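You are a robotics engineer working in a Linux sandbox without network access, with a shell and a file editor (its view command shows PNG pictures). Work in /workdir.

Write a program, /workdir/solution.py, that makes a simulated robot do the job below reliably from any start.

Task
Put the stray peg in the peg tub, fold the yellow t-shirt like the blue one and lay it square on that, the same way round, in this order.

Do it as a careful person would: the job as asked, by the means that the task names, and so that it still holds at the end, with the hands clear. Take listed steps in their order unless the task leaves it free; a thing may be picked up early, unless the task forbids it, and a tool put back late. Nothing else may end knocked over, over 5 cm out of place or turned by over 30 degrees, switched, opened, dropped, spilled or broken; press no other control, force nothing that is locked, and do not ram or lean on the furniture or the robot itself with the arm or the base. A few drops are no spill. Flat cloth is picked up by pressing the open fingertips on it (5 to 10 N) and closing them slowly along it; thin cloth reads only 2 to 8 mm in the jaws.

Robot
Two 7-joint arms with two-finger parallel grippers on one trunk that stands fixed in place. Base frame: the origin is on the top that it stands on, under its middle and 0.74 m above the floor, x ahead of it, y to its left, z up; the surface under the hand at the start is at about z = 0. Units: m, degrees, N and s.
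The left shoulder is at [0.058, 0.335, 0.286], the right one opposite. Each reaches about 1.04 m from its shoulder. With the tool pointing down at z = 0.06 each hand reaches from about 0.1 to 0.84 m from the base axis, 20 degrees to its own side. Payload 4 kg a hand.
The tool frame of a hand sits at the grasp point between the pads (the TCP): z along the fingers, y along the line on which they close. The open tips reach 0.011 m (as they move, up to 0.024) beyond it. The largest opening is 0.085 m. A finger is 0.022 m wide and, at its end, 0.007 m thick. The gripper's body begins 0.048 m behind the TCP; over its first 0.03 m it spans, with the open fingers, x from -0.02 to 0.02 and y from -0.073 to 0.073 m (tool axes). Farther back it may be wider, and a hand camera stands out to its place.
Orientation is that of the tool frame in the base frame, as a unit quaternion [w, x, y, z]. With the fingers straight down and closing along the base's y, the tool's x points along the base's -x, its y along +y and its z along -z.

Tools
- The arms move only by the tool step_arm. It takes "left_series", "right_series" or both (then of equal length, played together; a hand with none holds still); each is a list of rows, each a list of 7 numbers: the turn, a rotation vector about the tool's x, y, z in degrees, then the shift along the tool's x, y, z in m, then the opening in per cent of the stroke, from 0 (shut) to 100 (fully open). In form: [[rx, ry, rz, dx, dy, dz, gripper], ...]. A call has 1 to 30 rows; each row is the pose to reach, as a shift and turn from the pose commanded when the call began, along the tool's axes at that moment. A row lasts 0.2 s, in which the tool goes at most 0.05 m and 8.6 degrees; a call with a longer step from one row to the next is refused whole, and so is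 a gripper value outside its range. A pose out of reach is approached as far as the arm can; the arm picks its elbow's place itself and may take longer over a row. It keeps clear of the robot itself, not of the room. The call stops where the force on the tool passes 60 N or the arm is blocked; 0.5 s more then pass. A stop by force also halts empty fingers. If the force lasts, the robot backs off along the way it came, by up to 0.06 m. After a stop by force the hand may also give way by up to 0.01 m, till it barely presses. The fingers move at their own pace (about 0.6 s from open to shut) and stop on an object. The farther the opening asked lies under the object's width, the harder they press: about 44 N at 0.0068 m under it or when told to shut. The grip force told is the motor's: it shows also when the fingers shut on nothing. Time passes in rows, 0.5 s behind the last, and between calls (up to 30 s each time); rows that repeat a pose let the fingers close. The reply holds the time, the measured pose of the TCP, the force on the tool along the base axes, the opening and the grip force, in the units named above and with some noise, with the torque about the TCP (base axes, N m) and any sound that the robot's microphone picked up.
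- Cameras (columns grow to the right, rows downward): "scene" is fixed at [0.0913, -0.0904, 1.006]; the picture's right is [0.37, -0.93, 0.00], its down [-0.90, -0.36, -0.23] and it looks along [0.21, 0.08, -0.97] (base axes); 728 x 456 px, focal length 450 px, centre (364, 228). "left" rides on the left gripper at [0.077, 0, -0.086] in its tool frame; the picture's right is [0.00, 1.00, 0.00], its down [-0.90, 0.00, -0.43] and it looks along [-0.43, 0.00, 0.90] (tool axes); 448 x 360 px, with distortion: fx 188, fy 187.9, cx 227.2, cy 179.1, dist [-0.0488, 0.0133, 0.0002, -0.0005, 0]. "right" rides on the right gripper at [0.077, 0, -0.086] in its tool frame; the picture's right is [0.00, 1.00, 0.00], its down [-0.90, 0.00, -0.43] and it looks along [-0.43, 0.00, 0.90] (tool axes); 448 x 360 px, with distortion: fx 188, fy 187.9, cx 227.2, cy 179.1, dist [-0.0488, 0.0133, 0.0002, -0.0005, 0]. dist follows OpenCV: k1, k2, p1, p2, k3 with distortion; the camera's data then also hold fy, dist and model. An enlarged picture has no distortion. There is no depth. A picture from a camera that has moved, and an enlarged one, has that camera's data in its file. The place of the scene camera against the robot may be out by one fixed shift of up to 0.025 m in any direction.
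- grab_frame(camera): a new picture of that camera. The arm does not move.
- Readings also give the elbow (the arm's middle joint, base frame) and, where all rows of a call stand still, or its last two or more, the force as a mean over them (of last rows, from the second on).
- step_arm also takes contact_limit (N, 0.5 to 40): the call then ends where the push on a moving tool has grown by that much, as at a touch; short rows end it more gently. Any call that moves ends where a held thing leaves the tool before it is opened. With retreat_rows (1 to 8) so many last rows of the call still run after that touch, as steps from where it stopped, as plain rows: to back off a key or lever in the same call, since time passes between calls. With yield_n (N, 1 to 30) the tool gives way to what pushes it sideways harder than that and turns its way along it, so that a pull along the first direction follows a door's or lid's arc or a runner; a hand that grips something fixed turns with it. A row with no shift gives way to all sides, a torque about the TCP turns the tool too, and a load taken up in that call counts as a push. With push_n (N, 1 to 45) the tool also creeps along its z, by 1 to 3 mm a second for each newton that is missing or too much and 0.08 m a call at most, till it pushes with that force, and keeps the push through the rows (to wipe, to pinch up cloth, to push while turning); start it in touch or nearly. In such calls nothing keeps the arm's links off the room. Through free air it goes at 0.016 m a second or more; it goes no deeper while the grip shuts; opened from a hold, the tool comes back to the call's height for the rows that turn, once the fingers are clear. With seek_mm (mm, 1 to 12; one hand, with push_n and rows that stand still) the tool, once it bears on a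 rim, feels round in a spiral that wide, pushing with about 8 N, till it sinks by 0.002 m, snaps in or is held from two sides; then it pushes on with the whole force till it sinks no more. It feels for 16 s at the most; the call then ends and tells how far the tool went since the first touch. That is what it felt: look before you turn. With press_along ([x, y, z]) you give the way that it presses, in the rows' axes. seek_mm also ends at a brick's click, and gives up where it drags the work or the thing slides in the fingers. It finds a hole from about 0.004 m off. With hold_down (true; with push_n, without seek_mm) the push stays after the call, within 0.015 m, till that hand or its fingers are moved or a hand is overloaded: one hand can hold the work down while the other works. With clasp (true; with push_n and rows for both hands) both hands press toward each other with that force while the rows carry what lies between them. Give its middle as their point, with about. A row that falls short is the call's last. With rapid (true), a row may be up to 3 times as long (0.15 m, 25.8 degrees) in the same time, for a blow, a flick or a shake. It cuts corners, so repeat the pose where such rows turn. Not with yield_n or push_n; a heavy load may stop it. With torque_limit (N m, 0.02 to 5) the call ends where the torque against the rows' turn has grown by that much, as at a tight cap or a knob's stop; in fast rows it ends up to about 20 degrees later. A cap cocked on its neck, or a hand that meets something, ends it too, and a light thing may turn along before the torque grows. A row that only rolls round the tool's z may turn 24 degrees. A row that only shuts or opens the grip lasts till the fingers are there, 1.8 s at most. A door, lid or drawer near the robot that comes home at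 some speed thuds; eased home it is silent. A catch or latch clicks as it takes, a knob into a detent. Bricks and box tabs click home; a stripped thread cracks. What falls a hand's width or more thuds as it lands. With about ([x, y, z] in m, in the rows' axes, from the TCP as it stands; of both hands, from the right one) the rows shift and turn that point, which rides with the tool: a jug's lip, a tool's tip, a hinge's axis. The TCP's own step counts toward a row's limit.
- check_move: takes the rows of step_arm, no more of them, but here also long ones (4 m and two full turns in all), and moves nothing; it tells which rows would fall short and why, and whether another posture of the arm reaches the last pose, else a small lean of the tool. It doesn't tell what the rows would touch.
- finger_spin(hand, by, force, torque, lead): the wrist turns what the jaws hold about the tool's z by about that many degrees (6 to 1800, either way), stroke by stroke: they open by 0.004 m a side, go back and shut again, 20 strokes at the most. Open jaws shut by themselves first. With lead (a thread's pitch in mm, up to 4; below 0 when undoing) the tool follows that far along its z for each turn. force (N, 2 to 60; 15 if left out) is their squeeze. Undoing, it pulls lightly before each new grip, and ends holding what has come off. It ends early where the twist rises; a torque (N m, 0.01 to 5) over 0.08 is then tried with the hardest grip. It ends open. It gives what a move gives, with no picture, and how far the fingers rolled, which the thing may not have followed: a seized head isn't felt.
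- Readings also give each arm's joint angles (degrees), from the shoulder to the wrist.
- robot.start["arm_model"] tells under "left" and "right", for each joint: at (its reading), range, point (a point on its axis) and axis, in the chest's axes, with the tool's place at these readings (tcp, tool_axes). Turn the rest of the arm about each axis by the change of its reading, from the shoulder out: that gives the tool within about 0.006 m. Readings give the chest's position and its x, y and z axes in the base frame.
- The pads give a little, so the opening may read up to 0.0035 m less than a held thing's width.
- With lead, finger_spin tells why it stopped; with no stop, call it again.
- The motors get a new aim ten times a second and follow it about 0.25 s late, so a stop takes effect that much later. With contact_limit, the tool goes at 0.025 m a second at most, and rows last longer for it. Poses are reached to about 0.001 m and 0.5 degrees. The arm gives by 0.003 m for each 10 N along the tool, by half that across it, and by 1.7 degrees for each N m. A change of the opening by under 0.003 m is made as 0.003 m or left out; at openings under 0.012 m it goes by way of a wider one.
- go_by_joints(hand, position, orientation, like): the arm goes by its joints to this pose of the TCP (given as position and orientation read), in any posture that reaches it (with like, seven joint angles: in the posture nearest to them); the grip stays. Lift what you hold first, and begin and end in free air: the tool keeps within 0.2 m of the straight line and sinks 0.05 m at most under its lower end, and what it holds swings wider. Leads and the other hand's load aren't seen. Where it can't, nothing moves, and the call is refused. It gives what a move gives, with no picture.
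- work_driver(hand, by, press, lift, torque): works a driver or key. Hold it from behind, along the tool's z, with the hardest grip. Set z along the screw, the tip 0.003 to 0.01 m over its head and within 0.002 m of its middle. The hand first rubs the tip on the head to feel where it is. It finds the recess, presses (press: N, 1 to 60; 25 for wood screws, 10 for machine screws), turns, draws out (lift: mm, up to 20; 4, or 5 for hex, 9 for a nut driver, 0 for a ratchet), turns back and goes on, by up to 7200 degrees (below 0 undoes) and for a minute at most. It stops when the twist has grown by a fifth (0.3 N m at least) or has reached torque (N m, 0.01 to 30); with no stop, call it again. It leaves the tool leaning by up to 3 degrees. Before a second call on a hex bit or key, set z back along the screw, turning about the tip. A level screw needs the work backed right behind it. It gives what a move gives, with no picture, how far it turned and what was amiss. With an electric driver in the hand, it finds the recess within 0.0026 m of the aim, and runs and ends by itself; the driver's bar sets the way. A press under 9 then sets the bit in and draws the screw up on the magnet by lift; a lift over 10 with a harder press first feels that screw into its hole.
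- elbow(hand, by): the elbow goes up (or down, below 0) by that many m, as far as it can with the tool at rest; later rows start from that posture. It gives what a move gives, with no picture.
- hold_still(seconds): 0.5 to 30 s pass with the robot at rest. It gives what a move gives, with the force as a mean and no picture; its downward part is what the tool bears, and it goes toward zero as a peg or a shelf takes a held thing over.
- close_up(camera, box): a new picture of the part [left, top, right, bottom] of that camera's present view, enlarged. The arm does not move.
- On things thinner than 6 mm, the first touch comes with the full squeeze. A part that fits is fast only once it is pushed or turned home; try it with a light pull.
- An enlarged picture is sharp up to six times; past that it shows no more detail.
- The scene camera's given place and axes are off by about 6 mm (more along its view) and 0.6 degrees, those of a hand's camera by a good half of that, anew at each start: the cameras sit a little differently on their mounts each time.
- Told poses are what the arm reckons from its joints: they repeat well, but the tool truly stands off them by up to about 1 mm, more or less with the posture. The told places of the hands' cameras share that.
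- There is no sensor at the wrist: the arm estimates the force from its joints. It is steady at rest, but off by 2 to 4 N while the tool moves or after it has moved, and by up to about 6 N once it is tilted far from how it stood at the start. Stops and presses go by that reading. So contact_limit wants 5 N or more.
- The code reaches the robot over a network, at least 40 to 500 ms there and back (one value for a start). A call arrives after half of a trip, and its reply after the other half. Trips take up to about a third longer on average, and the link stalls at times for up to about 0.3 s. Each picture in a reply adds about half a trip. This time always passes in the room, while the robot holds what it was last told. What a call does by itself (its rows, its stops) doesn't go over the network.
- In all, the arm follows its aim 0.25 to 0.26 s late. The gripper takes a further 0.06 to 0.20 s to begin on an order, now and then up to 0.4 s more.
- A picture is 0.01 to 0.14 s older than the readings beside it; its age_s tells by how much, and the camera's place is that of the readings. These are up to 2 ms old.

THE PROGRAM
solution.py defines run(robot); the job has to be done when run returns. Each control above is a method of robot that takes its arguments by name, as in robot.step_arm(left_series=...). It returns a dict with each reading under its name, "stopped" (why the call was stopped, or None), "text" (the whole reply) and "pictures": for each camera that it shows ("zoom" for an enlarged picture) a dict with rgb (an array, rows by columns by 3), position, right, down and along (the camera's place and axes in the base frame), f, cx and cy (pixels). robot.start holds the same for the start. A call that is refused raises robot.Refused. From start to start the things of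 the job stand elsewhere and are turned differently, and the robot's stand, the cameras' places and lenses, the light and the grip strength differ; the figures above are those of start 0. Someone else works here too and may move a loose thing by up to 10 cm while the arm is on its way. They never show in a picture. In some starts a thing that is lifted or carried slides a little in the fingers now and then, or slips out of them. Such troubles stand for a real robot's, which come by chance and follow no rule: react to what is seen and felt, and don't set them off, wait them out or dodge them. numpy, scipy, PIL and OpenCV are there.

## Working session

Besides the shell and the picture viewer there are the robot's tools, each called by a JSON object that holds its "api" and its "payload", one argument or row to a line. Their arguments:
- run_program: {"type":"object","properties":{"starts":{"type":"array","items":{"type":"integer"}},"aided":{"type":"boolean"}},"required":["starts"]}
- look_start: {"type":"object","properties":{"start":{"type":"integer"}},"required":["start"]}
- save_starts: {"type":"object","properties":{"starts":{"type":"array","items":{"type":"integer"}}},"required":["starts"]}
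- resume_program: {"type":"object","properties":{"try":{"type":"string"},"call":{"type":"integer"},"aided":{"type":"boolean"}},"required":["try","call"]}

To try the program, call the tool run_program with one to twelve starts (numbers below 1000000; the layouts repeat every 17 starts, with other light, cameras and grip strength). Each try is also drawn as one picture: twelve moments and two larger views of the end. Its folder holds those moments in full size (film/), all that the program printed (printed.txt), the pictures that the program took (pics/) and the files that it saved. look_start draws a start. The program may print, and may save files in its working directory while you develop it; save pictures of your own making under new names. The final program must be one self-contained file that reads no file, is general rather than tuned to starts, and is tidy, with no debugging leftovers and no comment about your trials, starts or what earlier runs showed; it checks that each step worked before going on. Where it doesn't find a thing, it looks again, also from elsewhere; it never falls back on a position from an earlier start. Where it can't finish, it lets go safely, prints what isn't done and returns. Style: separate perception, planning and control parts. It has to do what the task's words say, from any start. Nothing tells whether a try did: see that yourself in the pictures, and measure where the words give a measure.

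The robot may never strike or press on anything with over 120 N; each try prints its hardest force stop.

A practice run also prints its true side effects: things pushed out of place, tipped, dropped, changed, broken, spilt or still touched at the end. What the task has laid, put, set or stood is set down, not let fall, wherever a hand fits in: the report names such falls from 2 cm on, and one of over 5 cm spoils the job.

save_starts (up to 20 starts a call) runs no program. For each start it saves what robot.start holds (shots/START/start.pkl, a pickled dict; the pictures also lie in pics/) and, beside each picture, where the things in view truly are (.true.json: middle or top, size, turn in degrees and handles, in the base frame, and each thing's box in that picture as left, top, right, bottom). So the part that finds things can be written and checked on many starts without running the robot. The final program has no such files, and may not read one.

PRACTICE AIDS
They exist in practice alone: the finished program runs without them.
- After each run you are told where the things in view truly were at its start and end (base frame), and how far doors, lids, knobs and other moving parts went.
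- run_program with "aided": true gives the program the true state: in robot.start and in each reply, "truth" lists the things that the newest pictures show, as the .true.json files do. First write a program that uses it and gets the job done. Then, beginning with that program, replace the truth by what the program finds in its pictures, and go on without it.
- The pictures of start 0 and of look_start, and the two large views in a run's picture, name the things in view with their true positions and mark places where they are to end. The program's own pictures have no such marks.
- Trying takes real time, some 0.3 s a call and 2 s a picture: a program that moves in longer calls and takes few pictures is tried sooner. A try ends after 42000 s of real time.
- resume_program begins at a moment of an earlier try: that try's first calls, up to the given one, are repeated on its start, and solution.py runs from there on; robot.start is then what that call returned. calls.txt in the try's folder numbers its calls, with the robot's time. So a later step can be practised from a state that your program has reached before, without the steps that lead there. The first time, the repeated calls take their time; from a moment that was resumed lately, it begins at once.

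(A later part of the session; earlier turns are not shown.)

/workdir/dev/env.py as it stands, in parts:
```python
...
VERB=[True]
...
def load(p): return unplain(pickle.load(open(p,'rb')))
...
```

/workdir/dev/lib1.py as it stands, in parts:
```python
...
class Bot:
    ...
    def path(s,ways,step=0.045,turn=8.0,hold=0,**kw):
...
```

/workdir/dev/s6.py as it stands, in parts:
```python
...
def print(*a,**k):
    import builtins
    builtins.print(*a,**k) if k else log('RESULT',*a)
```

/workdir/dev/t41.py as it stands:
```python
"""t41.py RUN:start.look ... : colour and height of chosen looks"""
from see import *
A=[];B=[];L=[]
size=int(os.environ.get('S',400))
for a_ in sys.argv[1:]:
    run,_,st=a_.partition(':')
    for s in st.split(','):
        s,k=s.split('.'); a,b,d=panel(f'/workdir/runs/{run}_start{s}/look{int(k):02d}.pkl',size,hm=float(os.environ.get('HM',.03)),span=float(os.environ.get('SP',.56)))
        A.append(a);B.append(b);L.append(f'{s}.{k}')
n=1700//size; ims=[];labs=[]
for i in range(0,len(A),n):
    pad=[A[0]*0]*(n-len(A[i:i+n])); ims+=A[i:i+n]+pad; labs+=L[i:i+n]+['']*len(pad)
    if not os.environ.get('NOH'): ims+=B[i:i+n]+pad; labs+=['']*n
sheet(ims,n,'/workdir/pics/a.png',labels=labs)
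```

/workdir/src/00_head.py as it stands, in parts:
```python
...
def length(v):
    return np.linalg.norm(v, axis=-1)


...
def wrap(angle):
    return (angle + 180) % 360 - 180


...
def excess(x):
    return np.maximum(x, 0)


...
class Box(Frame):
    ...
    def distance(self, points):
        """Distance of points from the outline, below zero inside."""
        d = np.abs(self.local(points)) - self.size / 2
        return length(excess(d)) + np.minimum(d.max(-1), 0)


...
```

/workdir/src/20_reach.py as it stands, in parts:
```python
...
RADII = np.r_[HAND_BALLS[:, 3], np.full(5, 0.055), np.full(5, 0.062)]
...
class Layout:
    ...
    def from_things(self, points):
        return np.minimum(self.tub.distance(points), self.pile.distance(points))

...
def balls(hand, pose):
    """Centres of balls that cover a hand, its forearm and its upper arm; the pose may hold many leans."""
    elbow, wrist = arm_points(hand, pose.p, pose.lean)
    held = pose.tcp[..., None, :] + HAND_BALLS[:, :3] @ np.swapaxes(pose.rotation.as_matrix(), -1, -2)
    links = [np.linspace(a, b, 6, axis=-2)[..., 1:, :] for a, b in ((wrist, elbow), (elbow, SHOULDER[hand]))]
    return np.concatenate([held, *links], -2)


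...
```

View /workdir/pics/a.png

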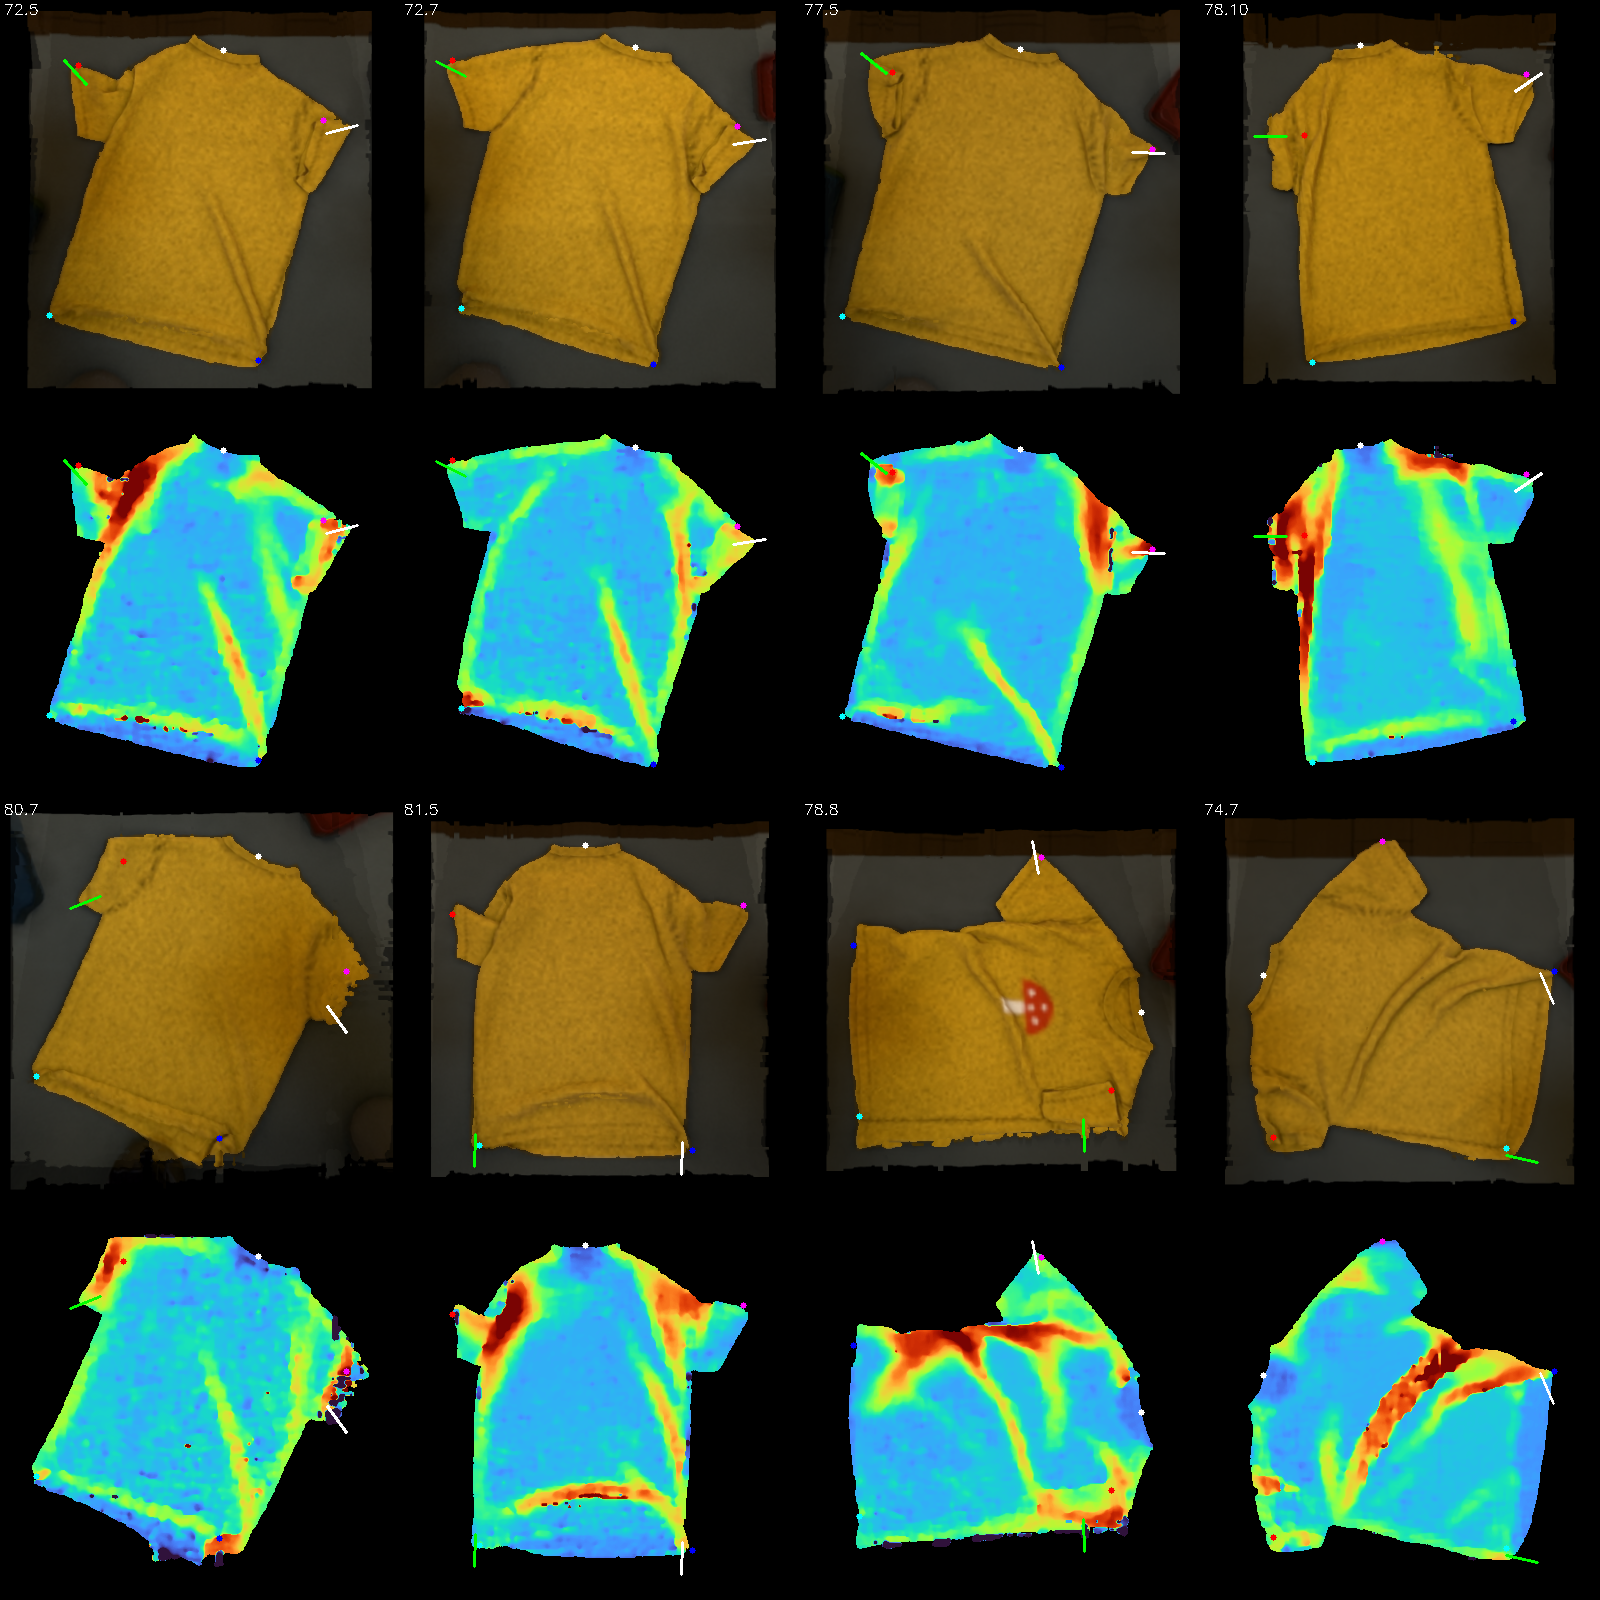

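```bash
cd /workdir; for s in 70 73 76 78 79 80 81; do grep TRUTH runs/043_start$s/log.txt | cut -c1-900; done
```

```text
TRUTH {'name': 'yellow t-shirt', 'centre': [0.269, 0.392, 0.055], 'corners': [[0.117, 0.39, 0.042], [0.241, 0.239, 0.036], [0.409, 0.38, 0.06], [0.283, 0.529, 0.061]], 'top_z': 0.074, 'own_corners': [[0.258, 0.318, 0.05], [0.194, 0.405, 0.044], [0.241, 0.345, 0.052], [0.225, 0.365, 0.042]], 'lies_open': 0.35, 'neck': [0.159, 0.312, 0.038]} {'name': 'folded blue t-shirt', 'centre': [0.283, 0.395, 0.031], 'size': [0.189, 0.229, 0.021], 'yaw': 105.0, 'tilt': 0, 'foot_top_z': [0.021, 0.042]}
TRUTH {'name': 'yellow t-shirt', 'centre': [0.46, 0.503, 0.057], 'corners': [[0.327, 0.44, 0.044], [0.532, 0.388, 0.059], [0.58, 0.56, 0.056], [0.377, 0.619, 0.042]], 'top_z': 0.08, 'own_corners': [[0.394, 0.483, 0.061], [0.415, 0.572, 0.049], [0.403, 0.527, 0.066], [0.397, 0.514, 0.058]], 'lies_open': 0.31, 'neck': [0.343, 0.548, 0.043]} {'name': 'folded blue t-shirt', 'centre': [0.443, 0.5, 0.031], 'size': [0.189, 0.229, 0.021], 'yaw': 72.0, 'tilt': 0, 'foot_top_z': [0.021, 0.042]}
TRUTH {'name': 'yellow t-shirt', 'centre': [0.408, 0.363, 0.053], 'corners': [[0.281, 0.275, 0.046], [0.498, 0.259, 0.057], [0.516, 0.446, 0.066], [0.309, 0.476, 0.031]], 'top_z': 0.074, 'own_corners': [[0.339, 0.308, 0.051], [0.361, 0.426, 0.051], [0.344, 0.378, 0.056], [0.343, 0.354, 0.043]], 'lies_open': 0.33, 'neck': [0.279, 0.372, 0.033]} {'name': 'folded blue t-shirt', 'centre': [0.4, 0.362, 0.031], 'size': [0.189, 0.229, 0.021], 'yaw': 84.0, 'tilt': 0, 'foot_top_z': [0.021, 0.042]}
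TRUTH {'name': 'yellow t-shirt', 'centre': [0.33, 0.418, 0.057], 'corners': [[0.206, 0.334, 0.043], [0.42, 0.319, 0.06], [0.437, 0.502, 0.046], [0.227, 0.516, 0.056]], 'top_z': 0.079, 'own_corners': [[0.257, 0.373, 0.048], [0.271, 0.458, 0.045], [0.313, 0.499, 0.056], [0.253, 0.412, 0.045]], 'lies_open': 0.31, 'neck': [0.206, 0.444, 0.043]} {'name': 'folded blue t-shirt', 'centre': [0.316, 0.416, 0.031], 'size': [0.189, 0.229, 0.021], 'yaw': 84.0, 'tilt': 0, 'foot_top_z': [0.021, 0.042]}
TRUTH {'name': 'yellow t-shirt', 'centre': [0.339, 0.464, 0.055], 'corners': [[0.195, 0.495, 0.038], [0.312, 0.33, 0.054], [0.481, 0.444, 0.057], [0.35, 0.599, 0.065]], 'top_z': 0.082, 'own_corners': [[0.358, 0.361, 0.035], [0.232, 0.502, 0.053], [0.268, 0.452, 0.042], [0.303, 0.419, 0.047]], 'lies_open': 0.34, 'neck': [0.235, 0.38, 0.038]} {'name': 'folded blue t-shirt', 'centre': [0.326, 0.459, 0.031], 'size': [0.189, 0.229, 0.021], 'yaw': 120.0, 'tilt': 0, 'foot_top_z': [0.021, 0.042]}
TRUTH {'name': 'yellow t-shirt', 'centre': [0.451, 0.266, 0.057], 'corners': [[0.331, 0.332, 0.043], [0.384, 0.141, 0.064], [0.564, 0.214, 0.068], [0.52, 0.376, 0.062]], 'top_z': 0.078, 'own_corners': [[0.378, 0.158, 0.052], [0.348, 0.302, 0.045], [0.39, 0.262, 0.064], [0.412, 0.252, 0.054]], 'lies_open': 0.29, 'neck': [0.35, 0.223, 0.043]} {'name': 'folded blue t-shirt', 'centre': [0.44, 0.26, 0.031], 'size': [0.189, 0.229, 0.021], 'yaw': 108.0, 'tilt': 0, 'foot_top_z': [0.021, 0.042]}
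TRUTH {'name': 'yellow t-shirt', 'centre': [0.324, 0.389, 0.054], 'corners': [[0.197, 0.319, 0.047], [0.398, 0.279, 0.054], [0.439, 0.454, 0.059], [0.252, 0.517, 0.045]], 'top_z': 0.074, 'own_corners': [[0.234, 0.355, 0.046], [0.258, 0.443, 0.05], [0.261, 0.397, 0.055], [0.274, 0.34, 0.06]], 'lies_open': 0.31, 'neck': [0.205, 0.418, 0.044]} {'name': 'folded blue t-shirt', 'centre': [0.316, 0.39, 0.031], 'size': [0.189, 0.229, 0.021], 'yaw': 76.0, 'tilt': 0, 'foot_top_z': [0.021, 0.042]}
```

```bash
cd /workdir/dev; python3 t36.py 043:70,73,76,78
```

```text
(no output)
```

View /workdir/pics/a.png

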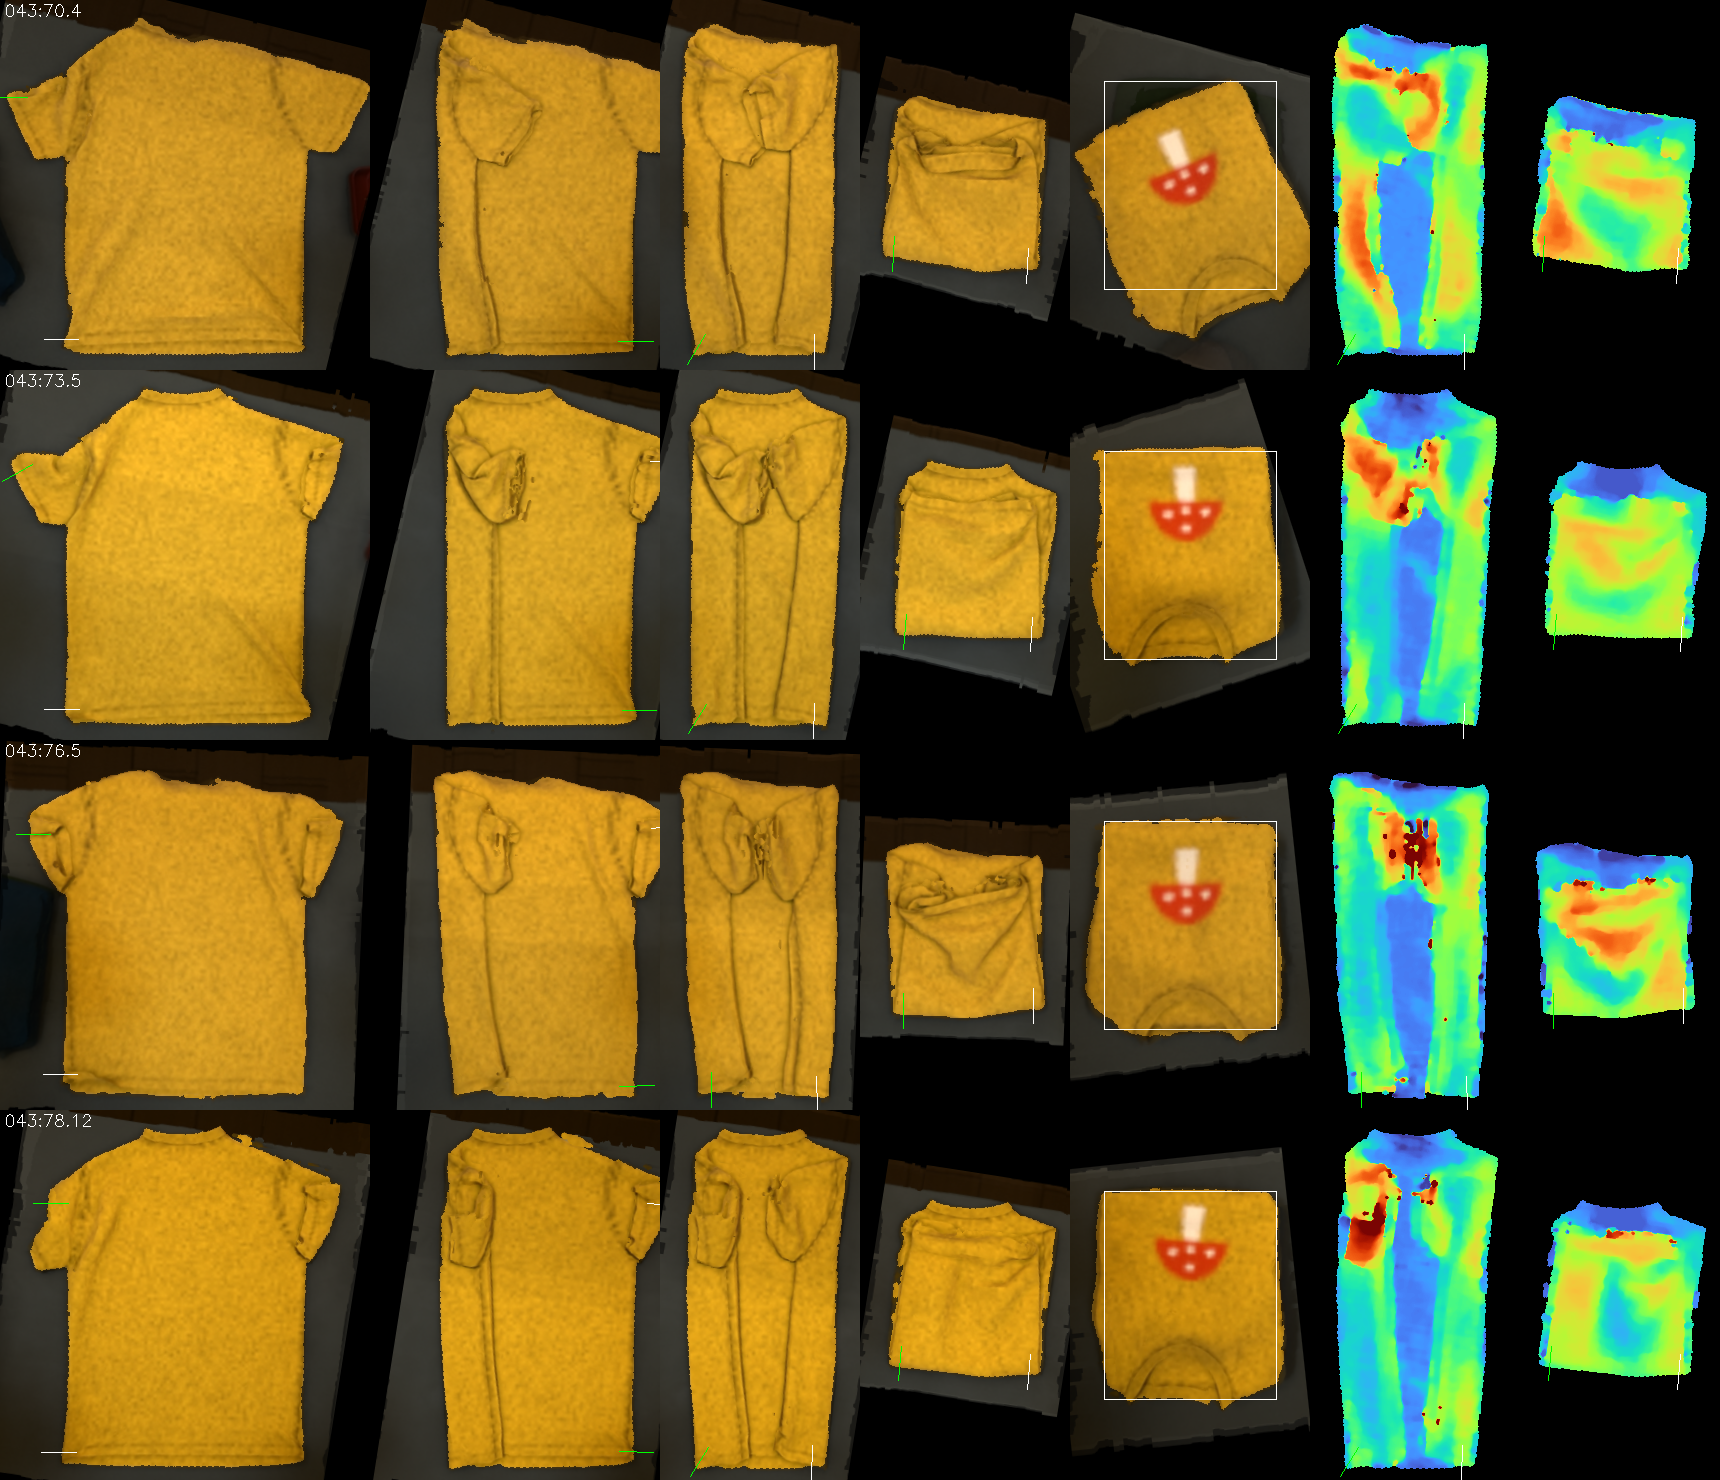

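```bash
cd /workdir; grep -E 'PILE|^layout' runs/043_start70/log.txt | cut -c1-400; cat runs/043_start70/printed.txt | tail -5; cd dev; python3 - <<'E'
from env import *
for f in sorted(glob.glob('/workdir/runs/043_start70/look*.pkl')):
    d=load(f); print(f[-6:-4], d['truth'].get('folded blue t-shirt'), d['layout'].pile.origin, round(d['layout'].pile.angle))
E
ls /workdir/runs/043_start70/film
```

```text
layout Layout(table=Box(origin=array([0.2405, 0.117 ]), angle=0.0, size=array([0.681, 1.2  ]), top=0.0), tub=Box(origin=array([ 0.45034999, -0.19305002]), angle=np.float64(108.4349479675293), size=array([0.13486697, 0.09597095]), top=0.04), pile=Box(origin=array([0.2876037 , 0.39036099]), angle=np.float64(14.931418418884277), size=array([0.21537845, 0.17730878]), top=0.04))
PILE Box(origin=array([0.2592487 , 0.38203393]), angle=np.float64(36.090999603271484), size=array([0.23173194, 0.18949462]), top=np.float64(0.041003212182140286))
PILE Box(origin=array([0.25921768, 0.38193158]), angle=np.float64(36.02737808227539), size=array([0.23229858, 0.19016507]), top=np.float64(0.04011003533258993))
01 {'name': 'folded blue t-shirt', 'centre': [0.283, 0.395, 0.031], 'size': [0.189, 0.229, 0.021], 'yaw': 105.0, 'tilt': 0, 'foot_top_z': [0.021, 0.042]} [0.288 0.39 ] 15
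02 {'name': 'folded blue t-shirt', 'centre': [0.283, 0.395, 0.031], 'size': [0.189, 0.229, 0.021], 'yaw': 105.0, 'tilt': 0, 'foot_top_z': [0.021, 0.042]} [0.288 0.39 ] 15
03 {'name': 'folded blue t-shirt', 'centre': [0.283, 0.395, 0.031], 'size': [0.189, 0.229, 0.021], 'yaw': 105.0, 'tilt': 0, 'foot_top_z': [0.021, 0.042]} [0.265 0.382] 36
04 {'name': 'folded blue t-shirt', 'centre': [0.283, 0.395, 0.031], 'size': [0.189, 0.229, 0.021], 'yaw': 105.0, 'tilt': 0, 'foot_top_z': [0.021, 0.042]} [0.265 0.382] 36
05 {'name': 'folded blue t-shirt', 'centre': [0.283, 0.395, 0.031], 'size': [0.189, 0.229, 0.021], 'yaw': 105.0, 'tilt': 0, 'foot_top_z': [0.021, 0.042]} [0.259 0.382] 36
06 {'name': 'folded blue t-shirt', 'centre': [0.283, 0.395, 0.031], 'size': [0.189, 0.229, 0.021], 'yaw': 105.0, 'tilt': 0, 'foot_top_z': [0.021, 0.042]} [0.259 0.382] 36
07 {'name': 'folded blue t-shirt', 'centre': [0.283, 0.395, 0.031], 'size': [0.189, 0.229, 0.021], 'yaw': 105.0, 'tilt': 0, 'foot_top_z': [0.021, 0.042]} [0.259 0.382] 36
08 {'name': 'folded blue t-shirt', 'centre': [0.283, 0.395, 0.031], 'size': [0.189, 0.229, 0.021], 'yaw': 105.0, 'tilt': 0, 'foot_top_z': [0.021, 0.042]} [0.259 0.382] 36
00_0s.png
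01_17s.png
02_36s.png
03_53s.png
04_65s.png
05_82s.png
06_109s.png
07_124s.png
08_146s.png
09_180s.png
10_215s.png
11_240s.png
```

View /workdir/runs/043_start70/film.png

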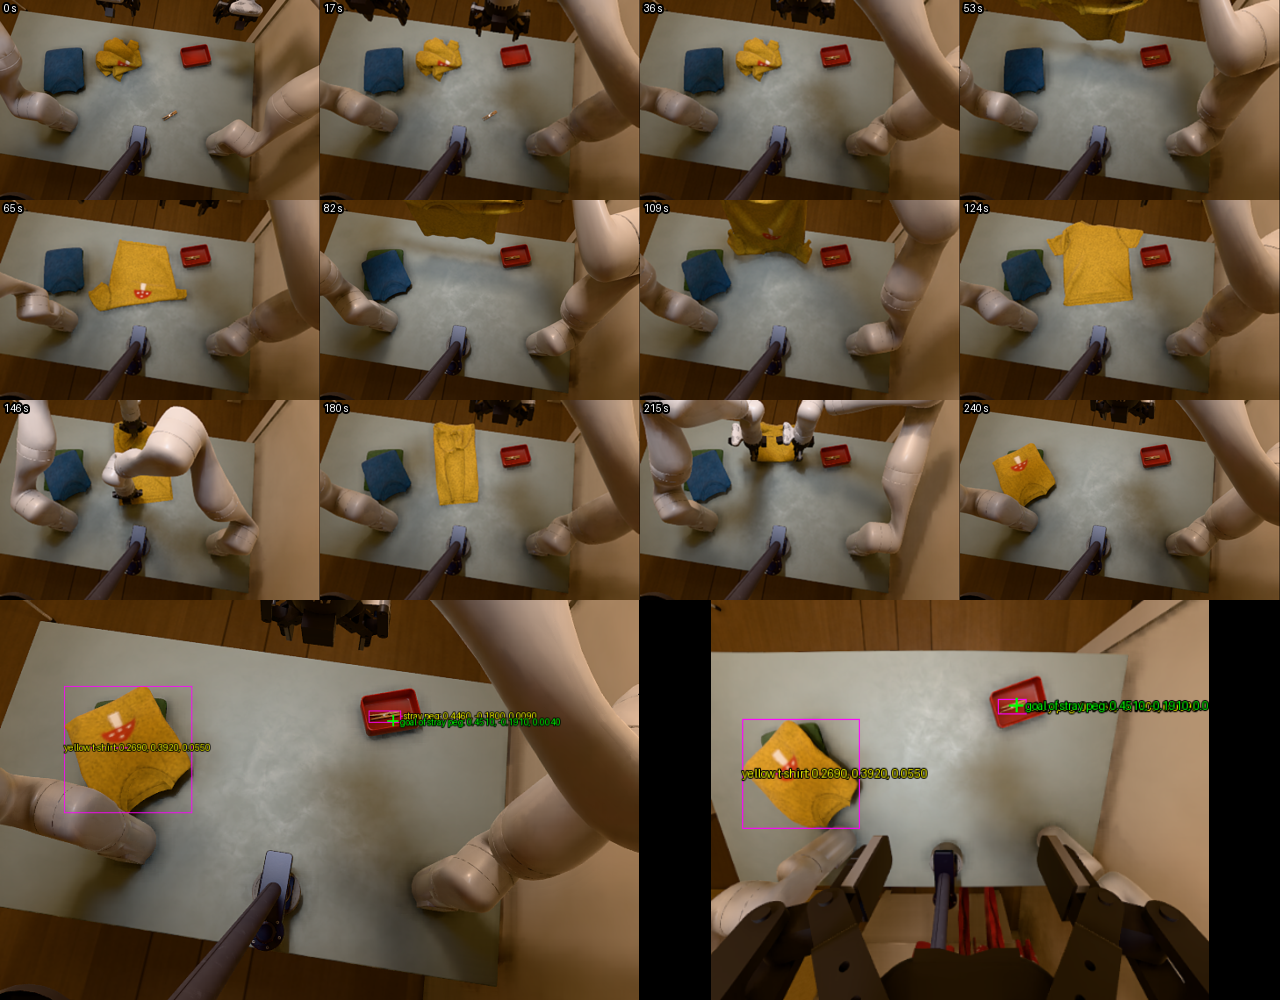

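```bash
cd /workdir; awk "/LOOK 2 /,/LOOK 3 /" runs/043_start70/log.txt | cut -c1-260; cd dev; python3 - <<'E'
from env import *
d=load('/workdir/runs/043_start70/look02.pkl'); H=load('/workdir/runs/043_start70/hold02.pkl'); P=d['layout'].pile
print(P)
for h,q in H.pinches.items():
    print(h,q, P.distance(q.p[:2]))
    b=balls(h,q)
    print(np.c_[b,P.distance(b[:,:2]),RADII][:10])
E
python3 t41.py 043:70.2,70.3; ls /workdir/runs/043_start70/pics | wc -l; grep -n . /workdir/runs/043_start70/calls.txt | sed -n '55,90p' | cut -c1-100
```

```text
LOOK 2 area 0.095 open 0.66 floor [-0.0061 -0.0011  0.001 ]
  flat? mis 14.1 ang 108 [0.9 0.7 0.1 0.2] up CUFF [0.0048 0.0126 0.0173]
PLAN corners {'left': ([0.191, 0.258], 20, [-28.0, -10.0]), 'right': ([0.277, -0.165], 50, [-6.0, -6.0])} [0.9 0.8] -11 0.77
  [72.4 403s] | l [0.219 0.268 0.075] s20 l[-28. -10.] d[-0.  0. -0.] g45.2 F[1.6, 0.3, -0.7] e0.29 | r [ 0.283 -0.16   0.083] s50 l[-6. -6.] d[-0. -1.  0.] g45.2 F[1.0, -1.1, 0.1] e-0.22
  [74.8 435s] | l [0.198 0.237 0.028] s20 l[-28. -10.] d[-1.  1.  2.] g2.8 F[0.2, 3.2, 5.7] e0.27 | r [ 0.262 -0.151  0.028] s50 l[-6. -6.] d[ 1. -0.  3.] g4.0 F[3.4, -2.0, 9.8] e-0.17
  [78.6 495s] | l [0.42  0.295 0.46 ] s8 l[0. 0.] d[-0. -0.  0.] g2.8 F[1.0, -0.1, -0.7] e0.29 | r [ 0.419 -0.086  0.46 ] s39 l[0. 0.] d[-1. -1. -0.] g4.0 F[0.3, 0.1, -0.9] e-0.25
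  [81.7 549s] | l [0.421 0.346 0.46 ] s8 l[0. 0.] d[ 1.  0. -0.] g3.2 F[0.4, -2.1, 0.0] e0.30 | r [ 0.42  -0.138  0.461] s39 l[0. 0.] d[-0.  0.  1.] g4.4 F[0.8, 1.5, -0.1] e-0.28
HELD span 0.484 [3.2, 4.4] {'left': [51, 33, 3, 50, 27], 'right': [29, 46, 48, 6, 27]}
lay corners ['left', 'right'] 0.472 [ 0.15 -0.01] 30
  [88.2 657s] | l [0.032 0.196 0.031] s38 l[ 4. 24.] d[-0.  1.  0.] g3.2 F[2.5, -2.3, 1.1] e0.09 | r [ 0.268 -0.216  0.031] s69 l[-10.   0.] d[-0. -1.  0.] g4.0 F[-0.5, 0.6, 1.6] e-0.25
  [90.2 684s] | l [0.01  0.183 0.095] s38 l[ 4. 24.] d[-0.  1.  1.] g21.2 F[0.7, 0.1, 0.5] e0.17 | r [ 0.246 -0.228  0.095] s69 l[-10.   0.] d[-0. -1.  0.] g21.2 F[0.0, -0.9, 0.9] e-0.29
  [91.5 686s] | l [0.201 0.184 0.17 ] s38 l[ 4. 24.] d[1. 2. 0.] g21.2 F[-1.3, -1.8, -1.2] e0.22 | r [ 0.247 -0.228  0.171] s69 l[-10.   0.] d[ 0. -1.  1.] g21.2 F[0.8, -1.0, 1.0] e-0.32
  [94.9 688s] | l [0.3   0.211 0.46 ] s0 l[-4.  0.] d[-0.  1.  0.] g85.2 F[1.1, -0.5, 1.9] e0.41 | r [ 0.3   -0.091  0.46 ] s0 l[-4.  0.] d[ 0. -1.  0.] g85.2 F[0.1, -1.1, -1.3] e-0.29
  straighten left [103.1, -12.2, 62.6, 82.7, 8.4, 105.7, -39.1] [41.8, -3.2, 16.1, 81.6, -0.8, 105.1, -26.1]
  [98.6 691s] | l [0.3  0.21 0.46] s0 l[-4.  0.] d[-0.  0. -0.] g85.2 F[1.0, -0.8, 2.5] e0.35
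LOOK 3 area 0.097 open 0.69 floor [-0.0077 -0.0039  0.0012]
Box(origin=array([0.288, 0.39 ]), angle=np.float64(14.931418418884277), size=array([0.215, 0.177]), top=0.04)
left Pinch(p=array([0.191, 0.258, 0.024]), side=np.float64(19.612421893966037), lean=array([-28., -10.]), gap=0.045, inward=array([ 0.336, -0.942])) 0.02418048612157351
[[ 0.214  0.245  0.037  0.033  0.02 ]
 [ 0.201  0.283  0.037  0.004  0.02 ]
 [ 0.241  0.237  0.076  0.047  0.028]
 [ 0.217  0.305  0.076 -0.017  0.028]
 [ 0.308  0.299  0.065  0.004  0.028]
 [ 0.257  0.281  0.128  0.009  0.043]
 [ 0.285  0.291  0.18   0.006  0.046]
 [ 0.313  0.301  0.232  0.004  0.048]
 [ 0.341  0.311  0.284  0.001  0.052]
 [ 0.343  0.313  0.355  0.     0.055]]
right Pinch(p=array([ 0.277, -0.165,  0.024]), side=np.float64(50.30568802055629), lean=array([-6., -6.]), gap=0.045, inward=array([-0.769,  0.639])) 0.448094788111002
[[ 0.296 -0.175  0.038  0.46   0.02 ]
 [ 0.266 -0.149  0.039  0.43   0.02 ]
 [ 0.313 -0.18   0.082  0.469  0.028]
 [ 0.258 -0.134  0.083  0.414  0.028]
 [ 0.338 -0.094  0.103  0.393  0.028]
 [ 0.292 -0.151  0.142  0.436  0.043]
 [ 0.298 -0.145  0.202  0.431  0.046]
 [ 0.305 -0.138  0.261  0.427  0.048]
 [ 0.311 -0.132  0.32   0.422  0.052]
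 [ 0.299 -0.142  0.391  0.429  0.055]]
142
55:55 88.2 s step_arm
56:56 90.2 s step_arm
57:57 91.5 s step_arm
58:58 94.9 s step_arm
59:59 98.6 s go_by_joints
60:60 98.7 s grab_frame
61:61 98.8 s grab_frame
62:62 99.2 s close_up
63:63 99.3 s close_up
64:64 99.5 s close_up
65:65 99.7 s close_up
66:66 101.0 s check_move
67:67 103.4 s step_arm
68:68 105.8 s step_arm
69:69 108.8 s step_arm
70:70 111.0 s step_arm
71:71 111.1 s grab_frame
72:72 117.6 s step_arm
73:73 119.6 s step_arm
74:74 120.8 s step_arm
75:75 124.1 s step_arm
76:76 124.2 s grab_frame
77:77 124.3 s grab_frame
78:78 124.6 s close_up
79:79 124.7 s close_up
80:80 125.0 s close_up
81:81 125.1 s close_up
82:82 128.0 s step_arm
83:83 130.5 s go_by_joints
84:84 130.5 s grab_frame
85:85 130.7 s grab_frame
86:86 131.0 s close_up
87:87 131.2 s close_up
88:88 137.7 s check_move
89:89 140.4 s step_arm
90:90 142.8 s step_arm
```

View /workdir/pics/a.png

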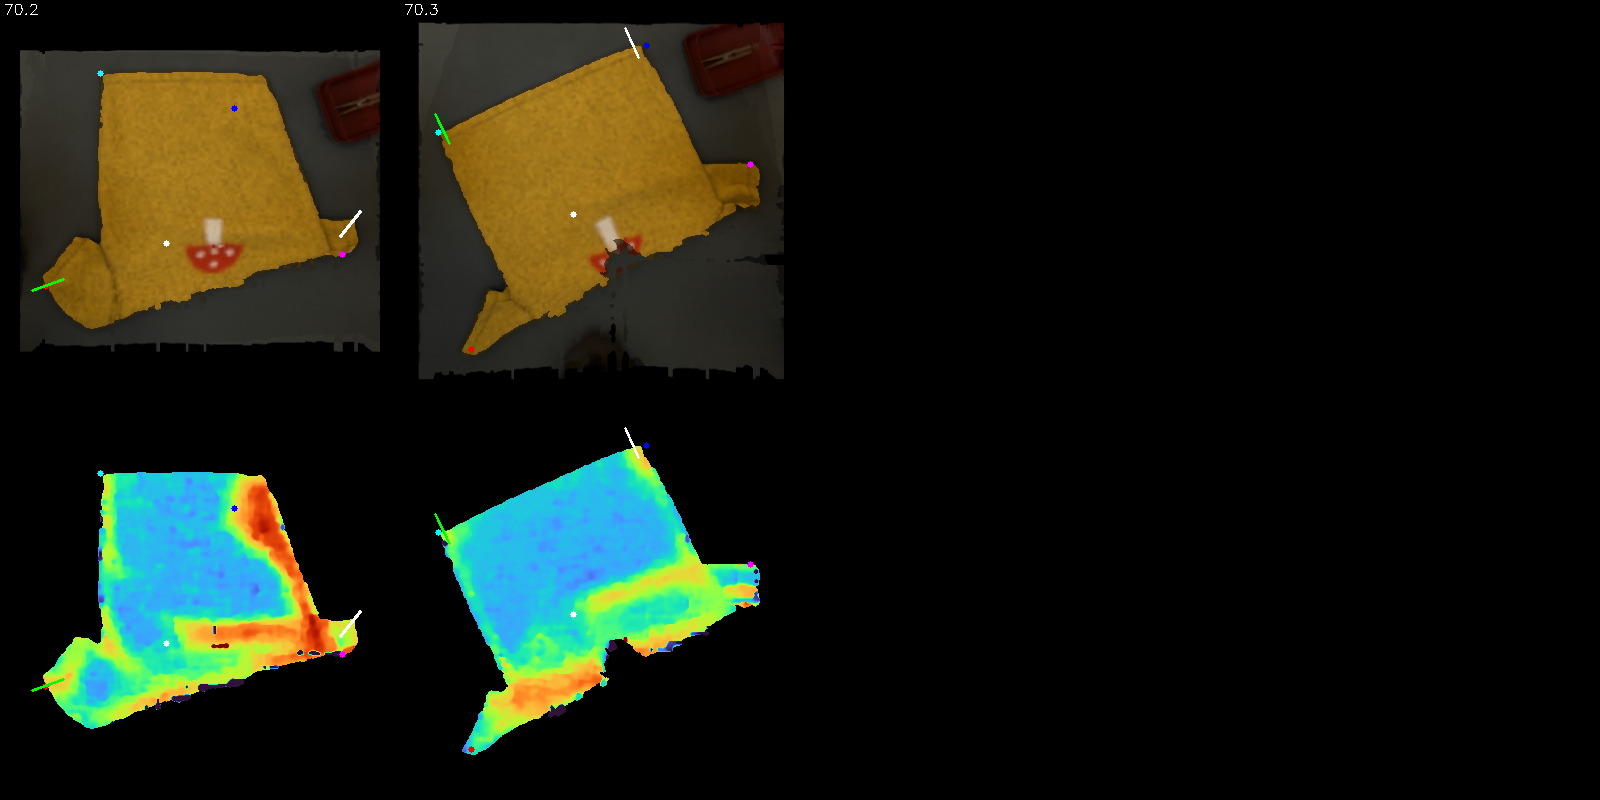

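```bash
cd /workdir; cat src/12_things.py; cd dev; cat > t42.py <<'E'
from env import *
VERB[0]=False
for D in sorted(sum((glob.glob(f'/workdir/runs/{r}_*') for r in sys.argv[1:]),[])):
    fs=sorted(glob.glob(D+'/look*.pkl')); o=[]; prev=None
    for f in fs:
        L=load(f)['layout']
        if prev is not None:
            for n in('pile','tub'):
                a,b=getattr(prev,n),getattr(L,n)
                if length(a.origin-b.origin)>.011 or abs(wrap(2*(a.angle-b.angle)))>8: o.append('MOVED %s@%s %.0fmm %.0f°'%(n,f[-6:-4],1000*length(a.origin-b.origin),wrap(2*(b.angle-a.angle))/2))
        prev=L; hf=f.replace('look','hold')
        if os.path.exists(hf):
            H=load(hf)
            for h,q in H.pinches.items():
                b=balls(h,q)[:9]; r=np.hypot(excess(L.from_things(b[:,:2])),excess(b[:,2]-.042))-RADII[:9]
                if r.min()<.012: o.append('%s%s:%d/%d'%(f[-6:-4],h[0],r[:2].min()*1000,r[2:].min()*1000))
    print(D[-11:],*o)
E
python3 t42.py 036 037 038 043
```

```text
def colour_gains(plates):
    """Factors for red, green and blue that give the table its usual grey in a camera's pictures."""
    table = np.concatenate([p.rgb[largest(Colours(p.rgb).grey & p.seen)] for p in plates])
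    return TABLE_GREY / np.median(table, 0) if len(table) > 1000 else np.ones(3)


def table_top(plates):
    """The part of the table that the plates show, as a box; its edges run along the base's axes."""
    grid = plates[0].grid
    top = largest(sum(morph(Colours(p.rgb).grey & p.seen, cv2.MORPH_OPEN, 0.012 / grid.cell) for p in plates) > 0)
    x, y = np.where(top, np.moveaxis(grid.cells, -1, 0), np.nan)
    columns, rows = top.any(0), top.any(1)
    low = vec(-0.1, np.median(np.nanmin(y[rows], 1)))
    high = vec(np.median(np.nanmax(x[:, columns], 0)), np.percentile(np.nanmax(y[rows], 1), 75))
    return Box((low + high) / 2, 0.0, high - low)


def find_box(plate, table, colour, top, sides):
    """The largest thing of a colour that shows whole and whose sides lie in the given range."""
    grid = plate.grid
    mask = plate.lifted(getattr(Colours(plate.rgb), colour), grid, top) > 0.5
    seen = morph(plate.lifted(plate.seen, grid, top) > 0.5, cv2.MORPH_ERODE, 2)
    mask = morph(mask & (table.distance(grid.cells) < 0.02), cv2.MORPH_CLOSE, 0.004 / grid.cell)
    for part in blobs(morph(ndimage.binary_fill_holes(mask), cv2.MORPH_OPEN, 0.008 / grid.cell), 20):
        box = enclosing_box(grid, part, top)
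        fills = part.sum() * grid.cell ** 2 > 0.72 * box.size.prod()
        if fills and seen[part].all() and sides[0] < box.size[1] and box.size[0] < sides[1]:
            return box
    return None


def find_tub(plate, table):
    return find_box(plate, table, "red", 0.04, (0.07, 0.2))


def find_tub_below(plate, known):
    """The tub seen from close above, where the fingers may hide a part of it, or None."""
    grid = plate.grid
    red = plate.lifted(Colours(plate.rgb).red & plate.seen, grid, known.top) > 0.5
    red = largest(morph(ndimage.binary_fill_holes(morph(red, cv2.MORPH_CLOSE, 8)), cv2.MORPH_OPEN, 6))
    if red.sum() * grid.cell ** 2 < 0.55 * known.size.prod():
        return None
    box = enclosing_box(grid, red, known.top)
    hidden = morph(plate.lifted(plate.seen, grid, known.top) < 0.5, cv2.MORPH_DILATE, 4) & red
    options = []
    for angle in (box.angle, box.angle + 90):
        frame = Frame(box.origin, angle)
        extent = np.ptp(frame.local(grid.cells[red]), axis=0)
        toward = frame.local(grid.cells[hidden]).mean(0) if hidden.any() else np.zeros(2)
        missing = (known.size - extent) * (np.abs(toward) > 0.25 * extent)
        misfit = np.abs(known.size - extent - excess(missing)).max() + 0.1 * excess(missing).sum()
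        options.append((misfit, angle, frame.world(np.sign(toward) * excess(missing) / 2)))
    misfit, angle, origin = min(options, key=lambda option: option[0])
    return Box(origin, angle, known.size, known.top) if misfit < 0.022 else None


def find_pile(plate, table):
    return find_box(plate, table, "blue", 0.04, (0.15, 0.32))


def slim_things(grid, mask, allowed):
    """The peg-shaped parts of a mask that lie wholly where they are allowed to, each with its box."""
    mask = morph(morph(mask, cv2.MORPH_CLOSE, 0.003 / grid.cell), cv2.MORPH_OPEN, 0.003 / grid.cell)
    for part in blobs(mask, 0.0005 / grid.cell ** 2):
        box = enclosing_box(grid, part, 0.01)
        fills = part.sum() * grid.cell ** 2 > 0.6 * box.size.prod()
        if fills and allowed[part].all() and 0.055 < box.size[0] < 0.1 and 0.008 < box.size[1] < 0.032:
            yield part, replace(box, angle=bearing(np.linalg.eigh(np.cov(grid.cells[part].T))[1][:, 1]))


def find_peg(plate, table):
    """The wooden peg where it lies on the bare table, or None. Its tone sets it off, also in shade."""
    grid, colours = plate.grid, Colours(plate.lifted(plate.rgb, plate.grid, 0.007))
    tone = colours.warm - 0.2 * colours.deep
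    bare = (colours.grey & plate.seen).astype("f4")
    tone = tone - blur(tone * bare, 0.025 / grid.cell) / (blur(bare, 0.025 / grid.cell) + 1e-4)
    allowed = morph(plate.seen, cv2.MORPH_ERODE, 0.008 / grid.cell) & (table.distance(grid.cells) < 0)
    allowed &= from_robot(grid.cells) > 0.005
    coloured = (colours.yellow & (colours.vivid > 2.2)) | colours.red | colours.blue
    coloured = morph(morph(coloured, cv2.MORPH_OPEN, 0.005 / grid.cell), cv2.MORPH_DILATE, 0.003 / grid.cell)
    plain = (colours.grey | (np.abs(tone) < 0.08)) & ~coloured
    best, peg = 0.1, None
    for least in (0.07, 0.1, 0.13):
        for part, box in slim_things(grid, (tone > least) & ~coloured, allowed):
            rim = np.abs(box.distance(grid.cells) - 0.009) < 0.003
            merit = (min(0.2, np.median(tone[part])) - 0.3 * (1 - plain[rim].mean()) - 0.05 * (1 - colours.grey[rim].mean())
                     - 5 * excess(box.size[1] - 0.02) - 2 * abs(box.size[0] - 0.072))
            log('   cand', least, box.origin.round(3), box.size.round(3), np.median(tone[part]).round(2), plain[rim].mean().round(2), colours.grey[rim].mean().round(2), merit.round(2))  # DBG
            if merit > best:
                best, peg = merit, box
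    return peg


def peg_in_tub(plate, tub):
    """Whether a peg-sized bar lies in the tub that is more yellow than the red floor on both its sides."""
    grid = plate.grid
    r, g, b = np.moveaxis(plate.rgb, -1, 0)
    hue = blur(plate.lifted((g - b) / np.maximum(r - b, 25) * plate.seen, grid, 0.012), 0.003 / grid.cell)
    middles = grid.cells[::2, ::2][tub.distance(grid.cells[::2, ::2]) < -0.008]
    pattern = np.array(list(itertools.product(np.linspace(-0.024, 0.024, 5), (0, -0.015, 0.015))))
    contrast = 0.0
    for angle in range(0, 180, 10):
        hues = grid.read(hue, middles[:, None] + Frame(vec(0, 0), angle).world(pattern)).reshape(-1, 5, 3)
        contrast = np.max(np.sort(hues[..., 0] - hues[..., 1:].max(-1))[:, 1], initial=contrast)
    log('  peg in tub %.2f' % contrast)  # DBG
    return contrast > 0.09


def measure_pile(plates, floor):
    """The top shirt of the pile as a box directed from its collar to its fold, or None."""
    masks = [ndimage.binary_fill_holes(largest(morph(Colours(p.rgb).blue & p.seen, cv2.MORPH_CLOSE, 2)))
             for p in plates]
    if (masks[0] & masks[1]).sum() < 1000:
        return None
    relief = relief_of(plates, masks, -0.015, 0.09)
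    top = float(np.median(relief.height[relief.mask]))
    grid = relief.grid
    face = largest(np.logical_and(*(p.lifted(m, grid, top - 0.004) > 0.5 for p, m in zip(plates, masks))))
    error = floor @ (0.35, 0.1, 1)
    grid = rescaled(grid, error, (plates[0].eye + plates[1].eye) / 2)
    box = enclosing_box(grid, face, top - error + 0.005)
    box.size += 0.009  # its rounded edges
    along, across = box.local(grid.cells[face]).T
    middle = np.abs(across) < 0.02
    if along[middle].max() < -along[middle].min():
        box = replace(box, angle=wrap(box.angle + 180))
    whole = all(morph(p.seen, cv2.MORPH_ERODE, 3)[m].all() for p, m in zip(plates, masks))
    return box if whole and 0.15 < box.size[1] and box.size[0] < 0.32 else None
036_start67
037_start63
038_start63
043_start70 02l:-16/-4 MOVED pile@03 24mm 21°
043_start71 07l:36/1
043_start72 07r:3/18 10l:-10/7
043_start73
043_start74 07r:-1/19
043_start75 05r:9/22 MOVED pile@06 12mm -2°
043_start76 02l:0/17 04r:0/17
043_start77 02l:-10/11 05r:6/17
043_start78
043_start79 03l:32/-1 05l:8/18 06l:10/17 09l:32/-14
043_start80 02r:6/20 03l:-1/24 05r:11/22 06r:4/17 08l:3/21
043_start81
```

```bash
cd /workdir/dev; python3 t36.py 043:75,79,80,81; cd ..; grep -E '^lay|^layout|flat\?' runs/043_start75/log.txt runs/043_start79/log.txt | cut -c1-330 | sed 's/runs.043_//; s/.log.txt//' | grep -vE 'mis (1[0-9]|2)'
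```

```text
start75:layout Layout(table=Box(origin=array([0.191, 0.171]), angle=0.0, size=array([0.582, 1.194]), top=0.0), tub=Box(origin=array([ 0.32767995, -0.09924005]), angle=np.float64(55.304847717285156), size=array([0.13505669, 0.09255568]), top=0.04), pile=Box(origin=array([0.3215, 0.504 ]), angle=np.float64(180.0),
start75:lay corners ['left', 'right'] 0.402 [0.16 0.19] -5
start75:lay corners ['left', 'right'] 0.47 [0.14 0.19] 0
start75:lay corners ['left', 'right'] 0.482 [0.14 0.19] -5
start75:lay hem ['left', 'right'] 0.305 [0.16 0.23] -10
start75:  flat? mis 4.0 ang -10 [1.  1.  0.6 1. ] down  [0.0044 0.008  0.0101]
start79:layout Layout(table=Box(origin=array([0.2165, 0.1185]), angle=0.0, size=array([0.633, 1.203]), top=0.0), tub=Box(origin=array([ 0.34754387, -0.09787125]), angle=np.float64(78.31063079833984), size=array([0.13449104, 0.09478033]), top=0.04), pile=Box(origin=array([0.33016034, 0.45931128]), angle=np.float6
start79:lay corners ['right'] 0.0 [0.19 0.15] 5
start79:lay corners ['left', 'right'] 0.379 [0.2  0.15] 0
start79:lay corners ['right'] 0.0 [0.19 0.15] 5
start79:lay corners ['left', 'right'] 0.382 [0.2  0.15] 0
start79:lay corners ['left', 'right'] 0.287 [0.2  0.16] 0
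start79:  flat? mis 6.4 ang 3 [1.  0.9 0.7 0.9] up CUFF [0.005  0.0107 0.0182]
start79:lay sleeves ['left', 'right'] 0.439 [0.17 0.17] -5
start79:lay corners ['left'] 0.0 [0.19 0.15] 5
start79:lay corners ['left', 'right'] 0.393 [0.2  0.15] 0
start79:lay corners ['left', 'right'] 0.351 [0.18 0.17] -5
start79:lay corners ['left', 'right'] 0.401 [0.16 0.18] -5
start79:lay corners ['left', 'right'] 0.316 [0.2  0.16] 0
start79:  flat? mis 6.3 ang -1 [1.  1.  0.3 0.8] down  [0.0049 0.007  0.0115]
```

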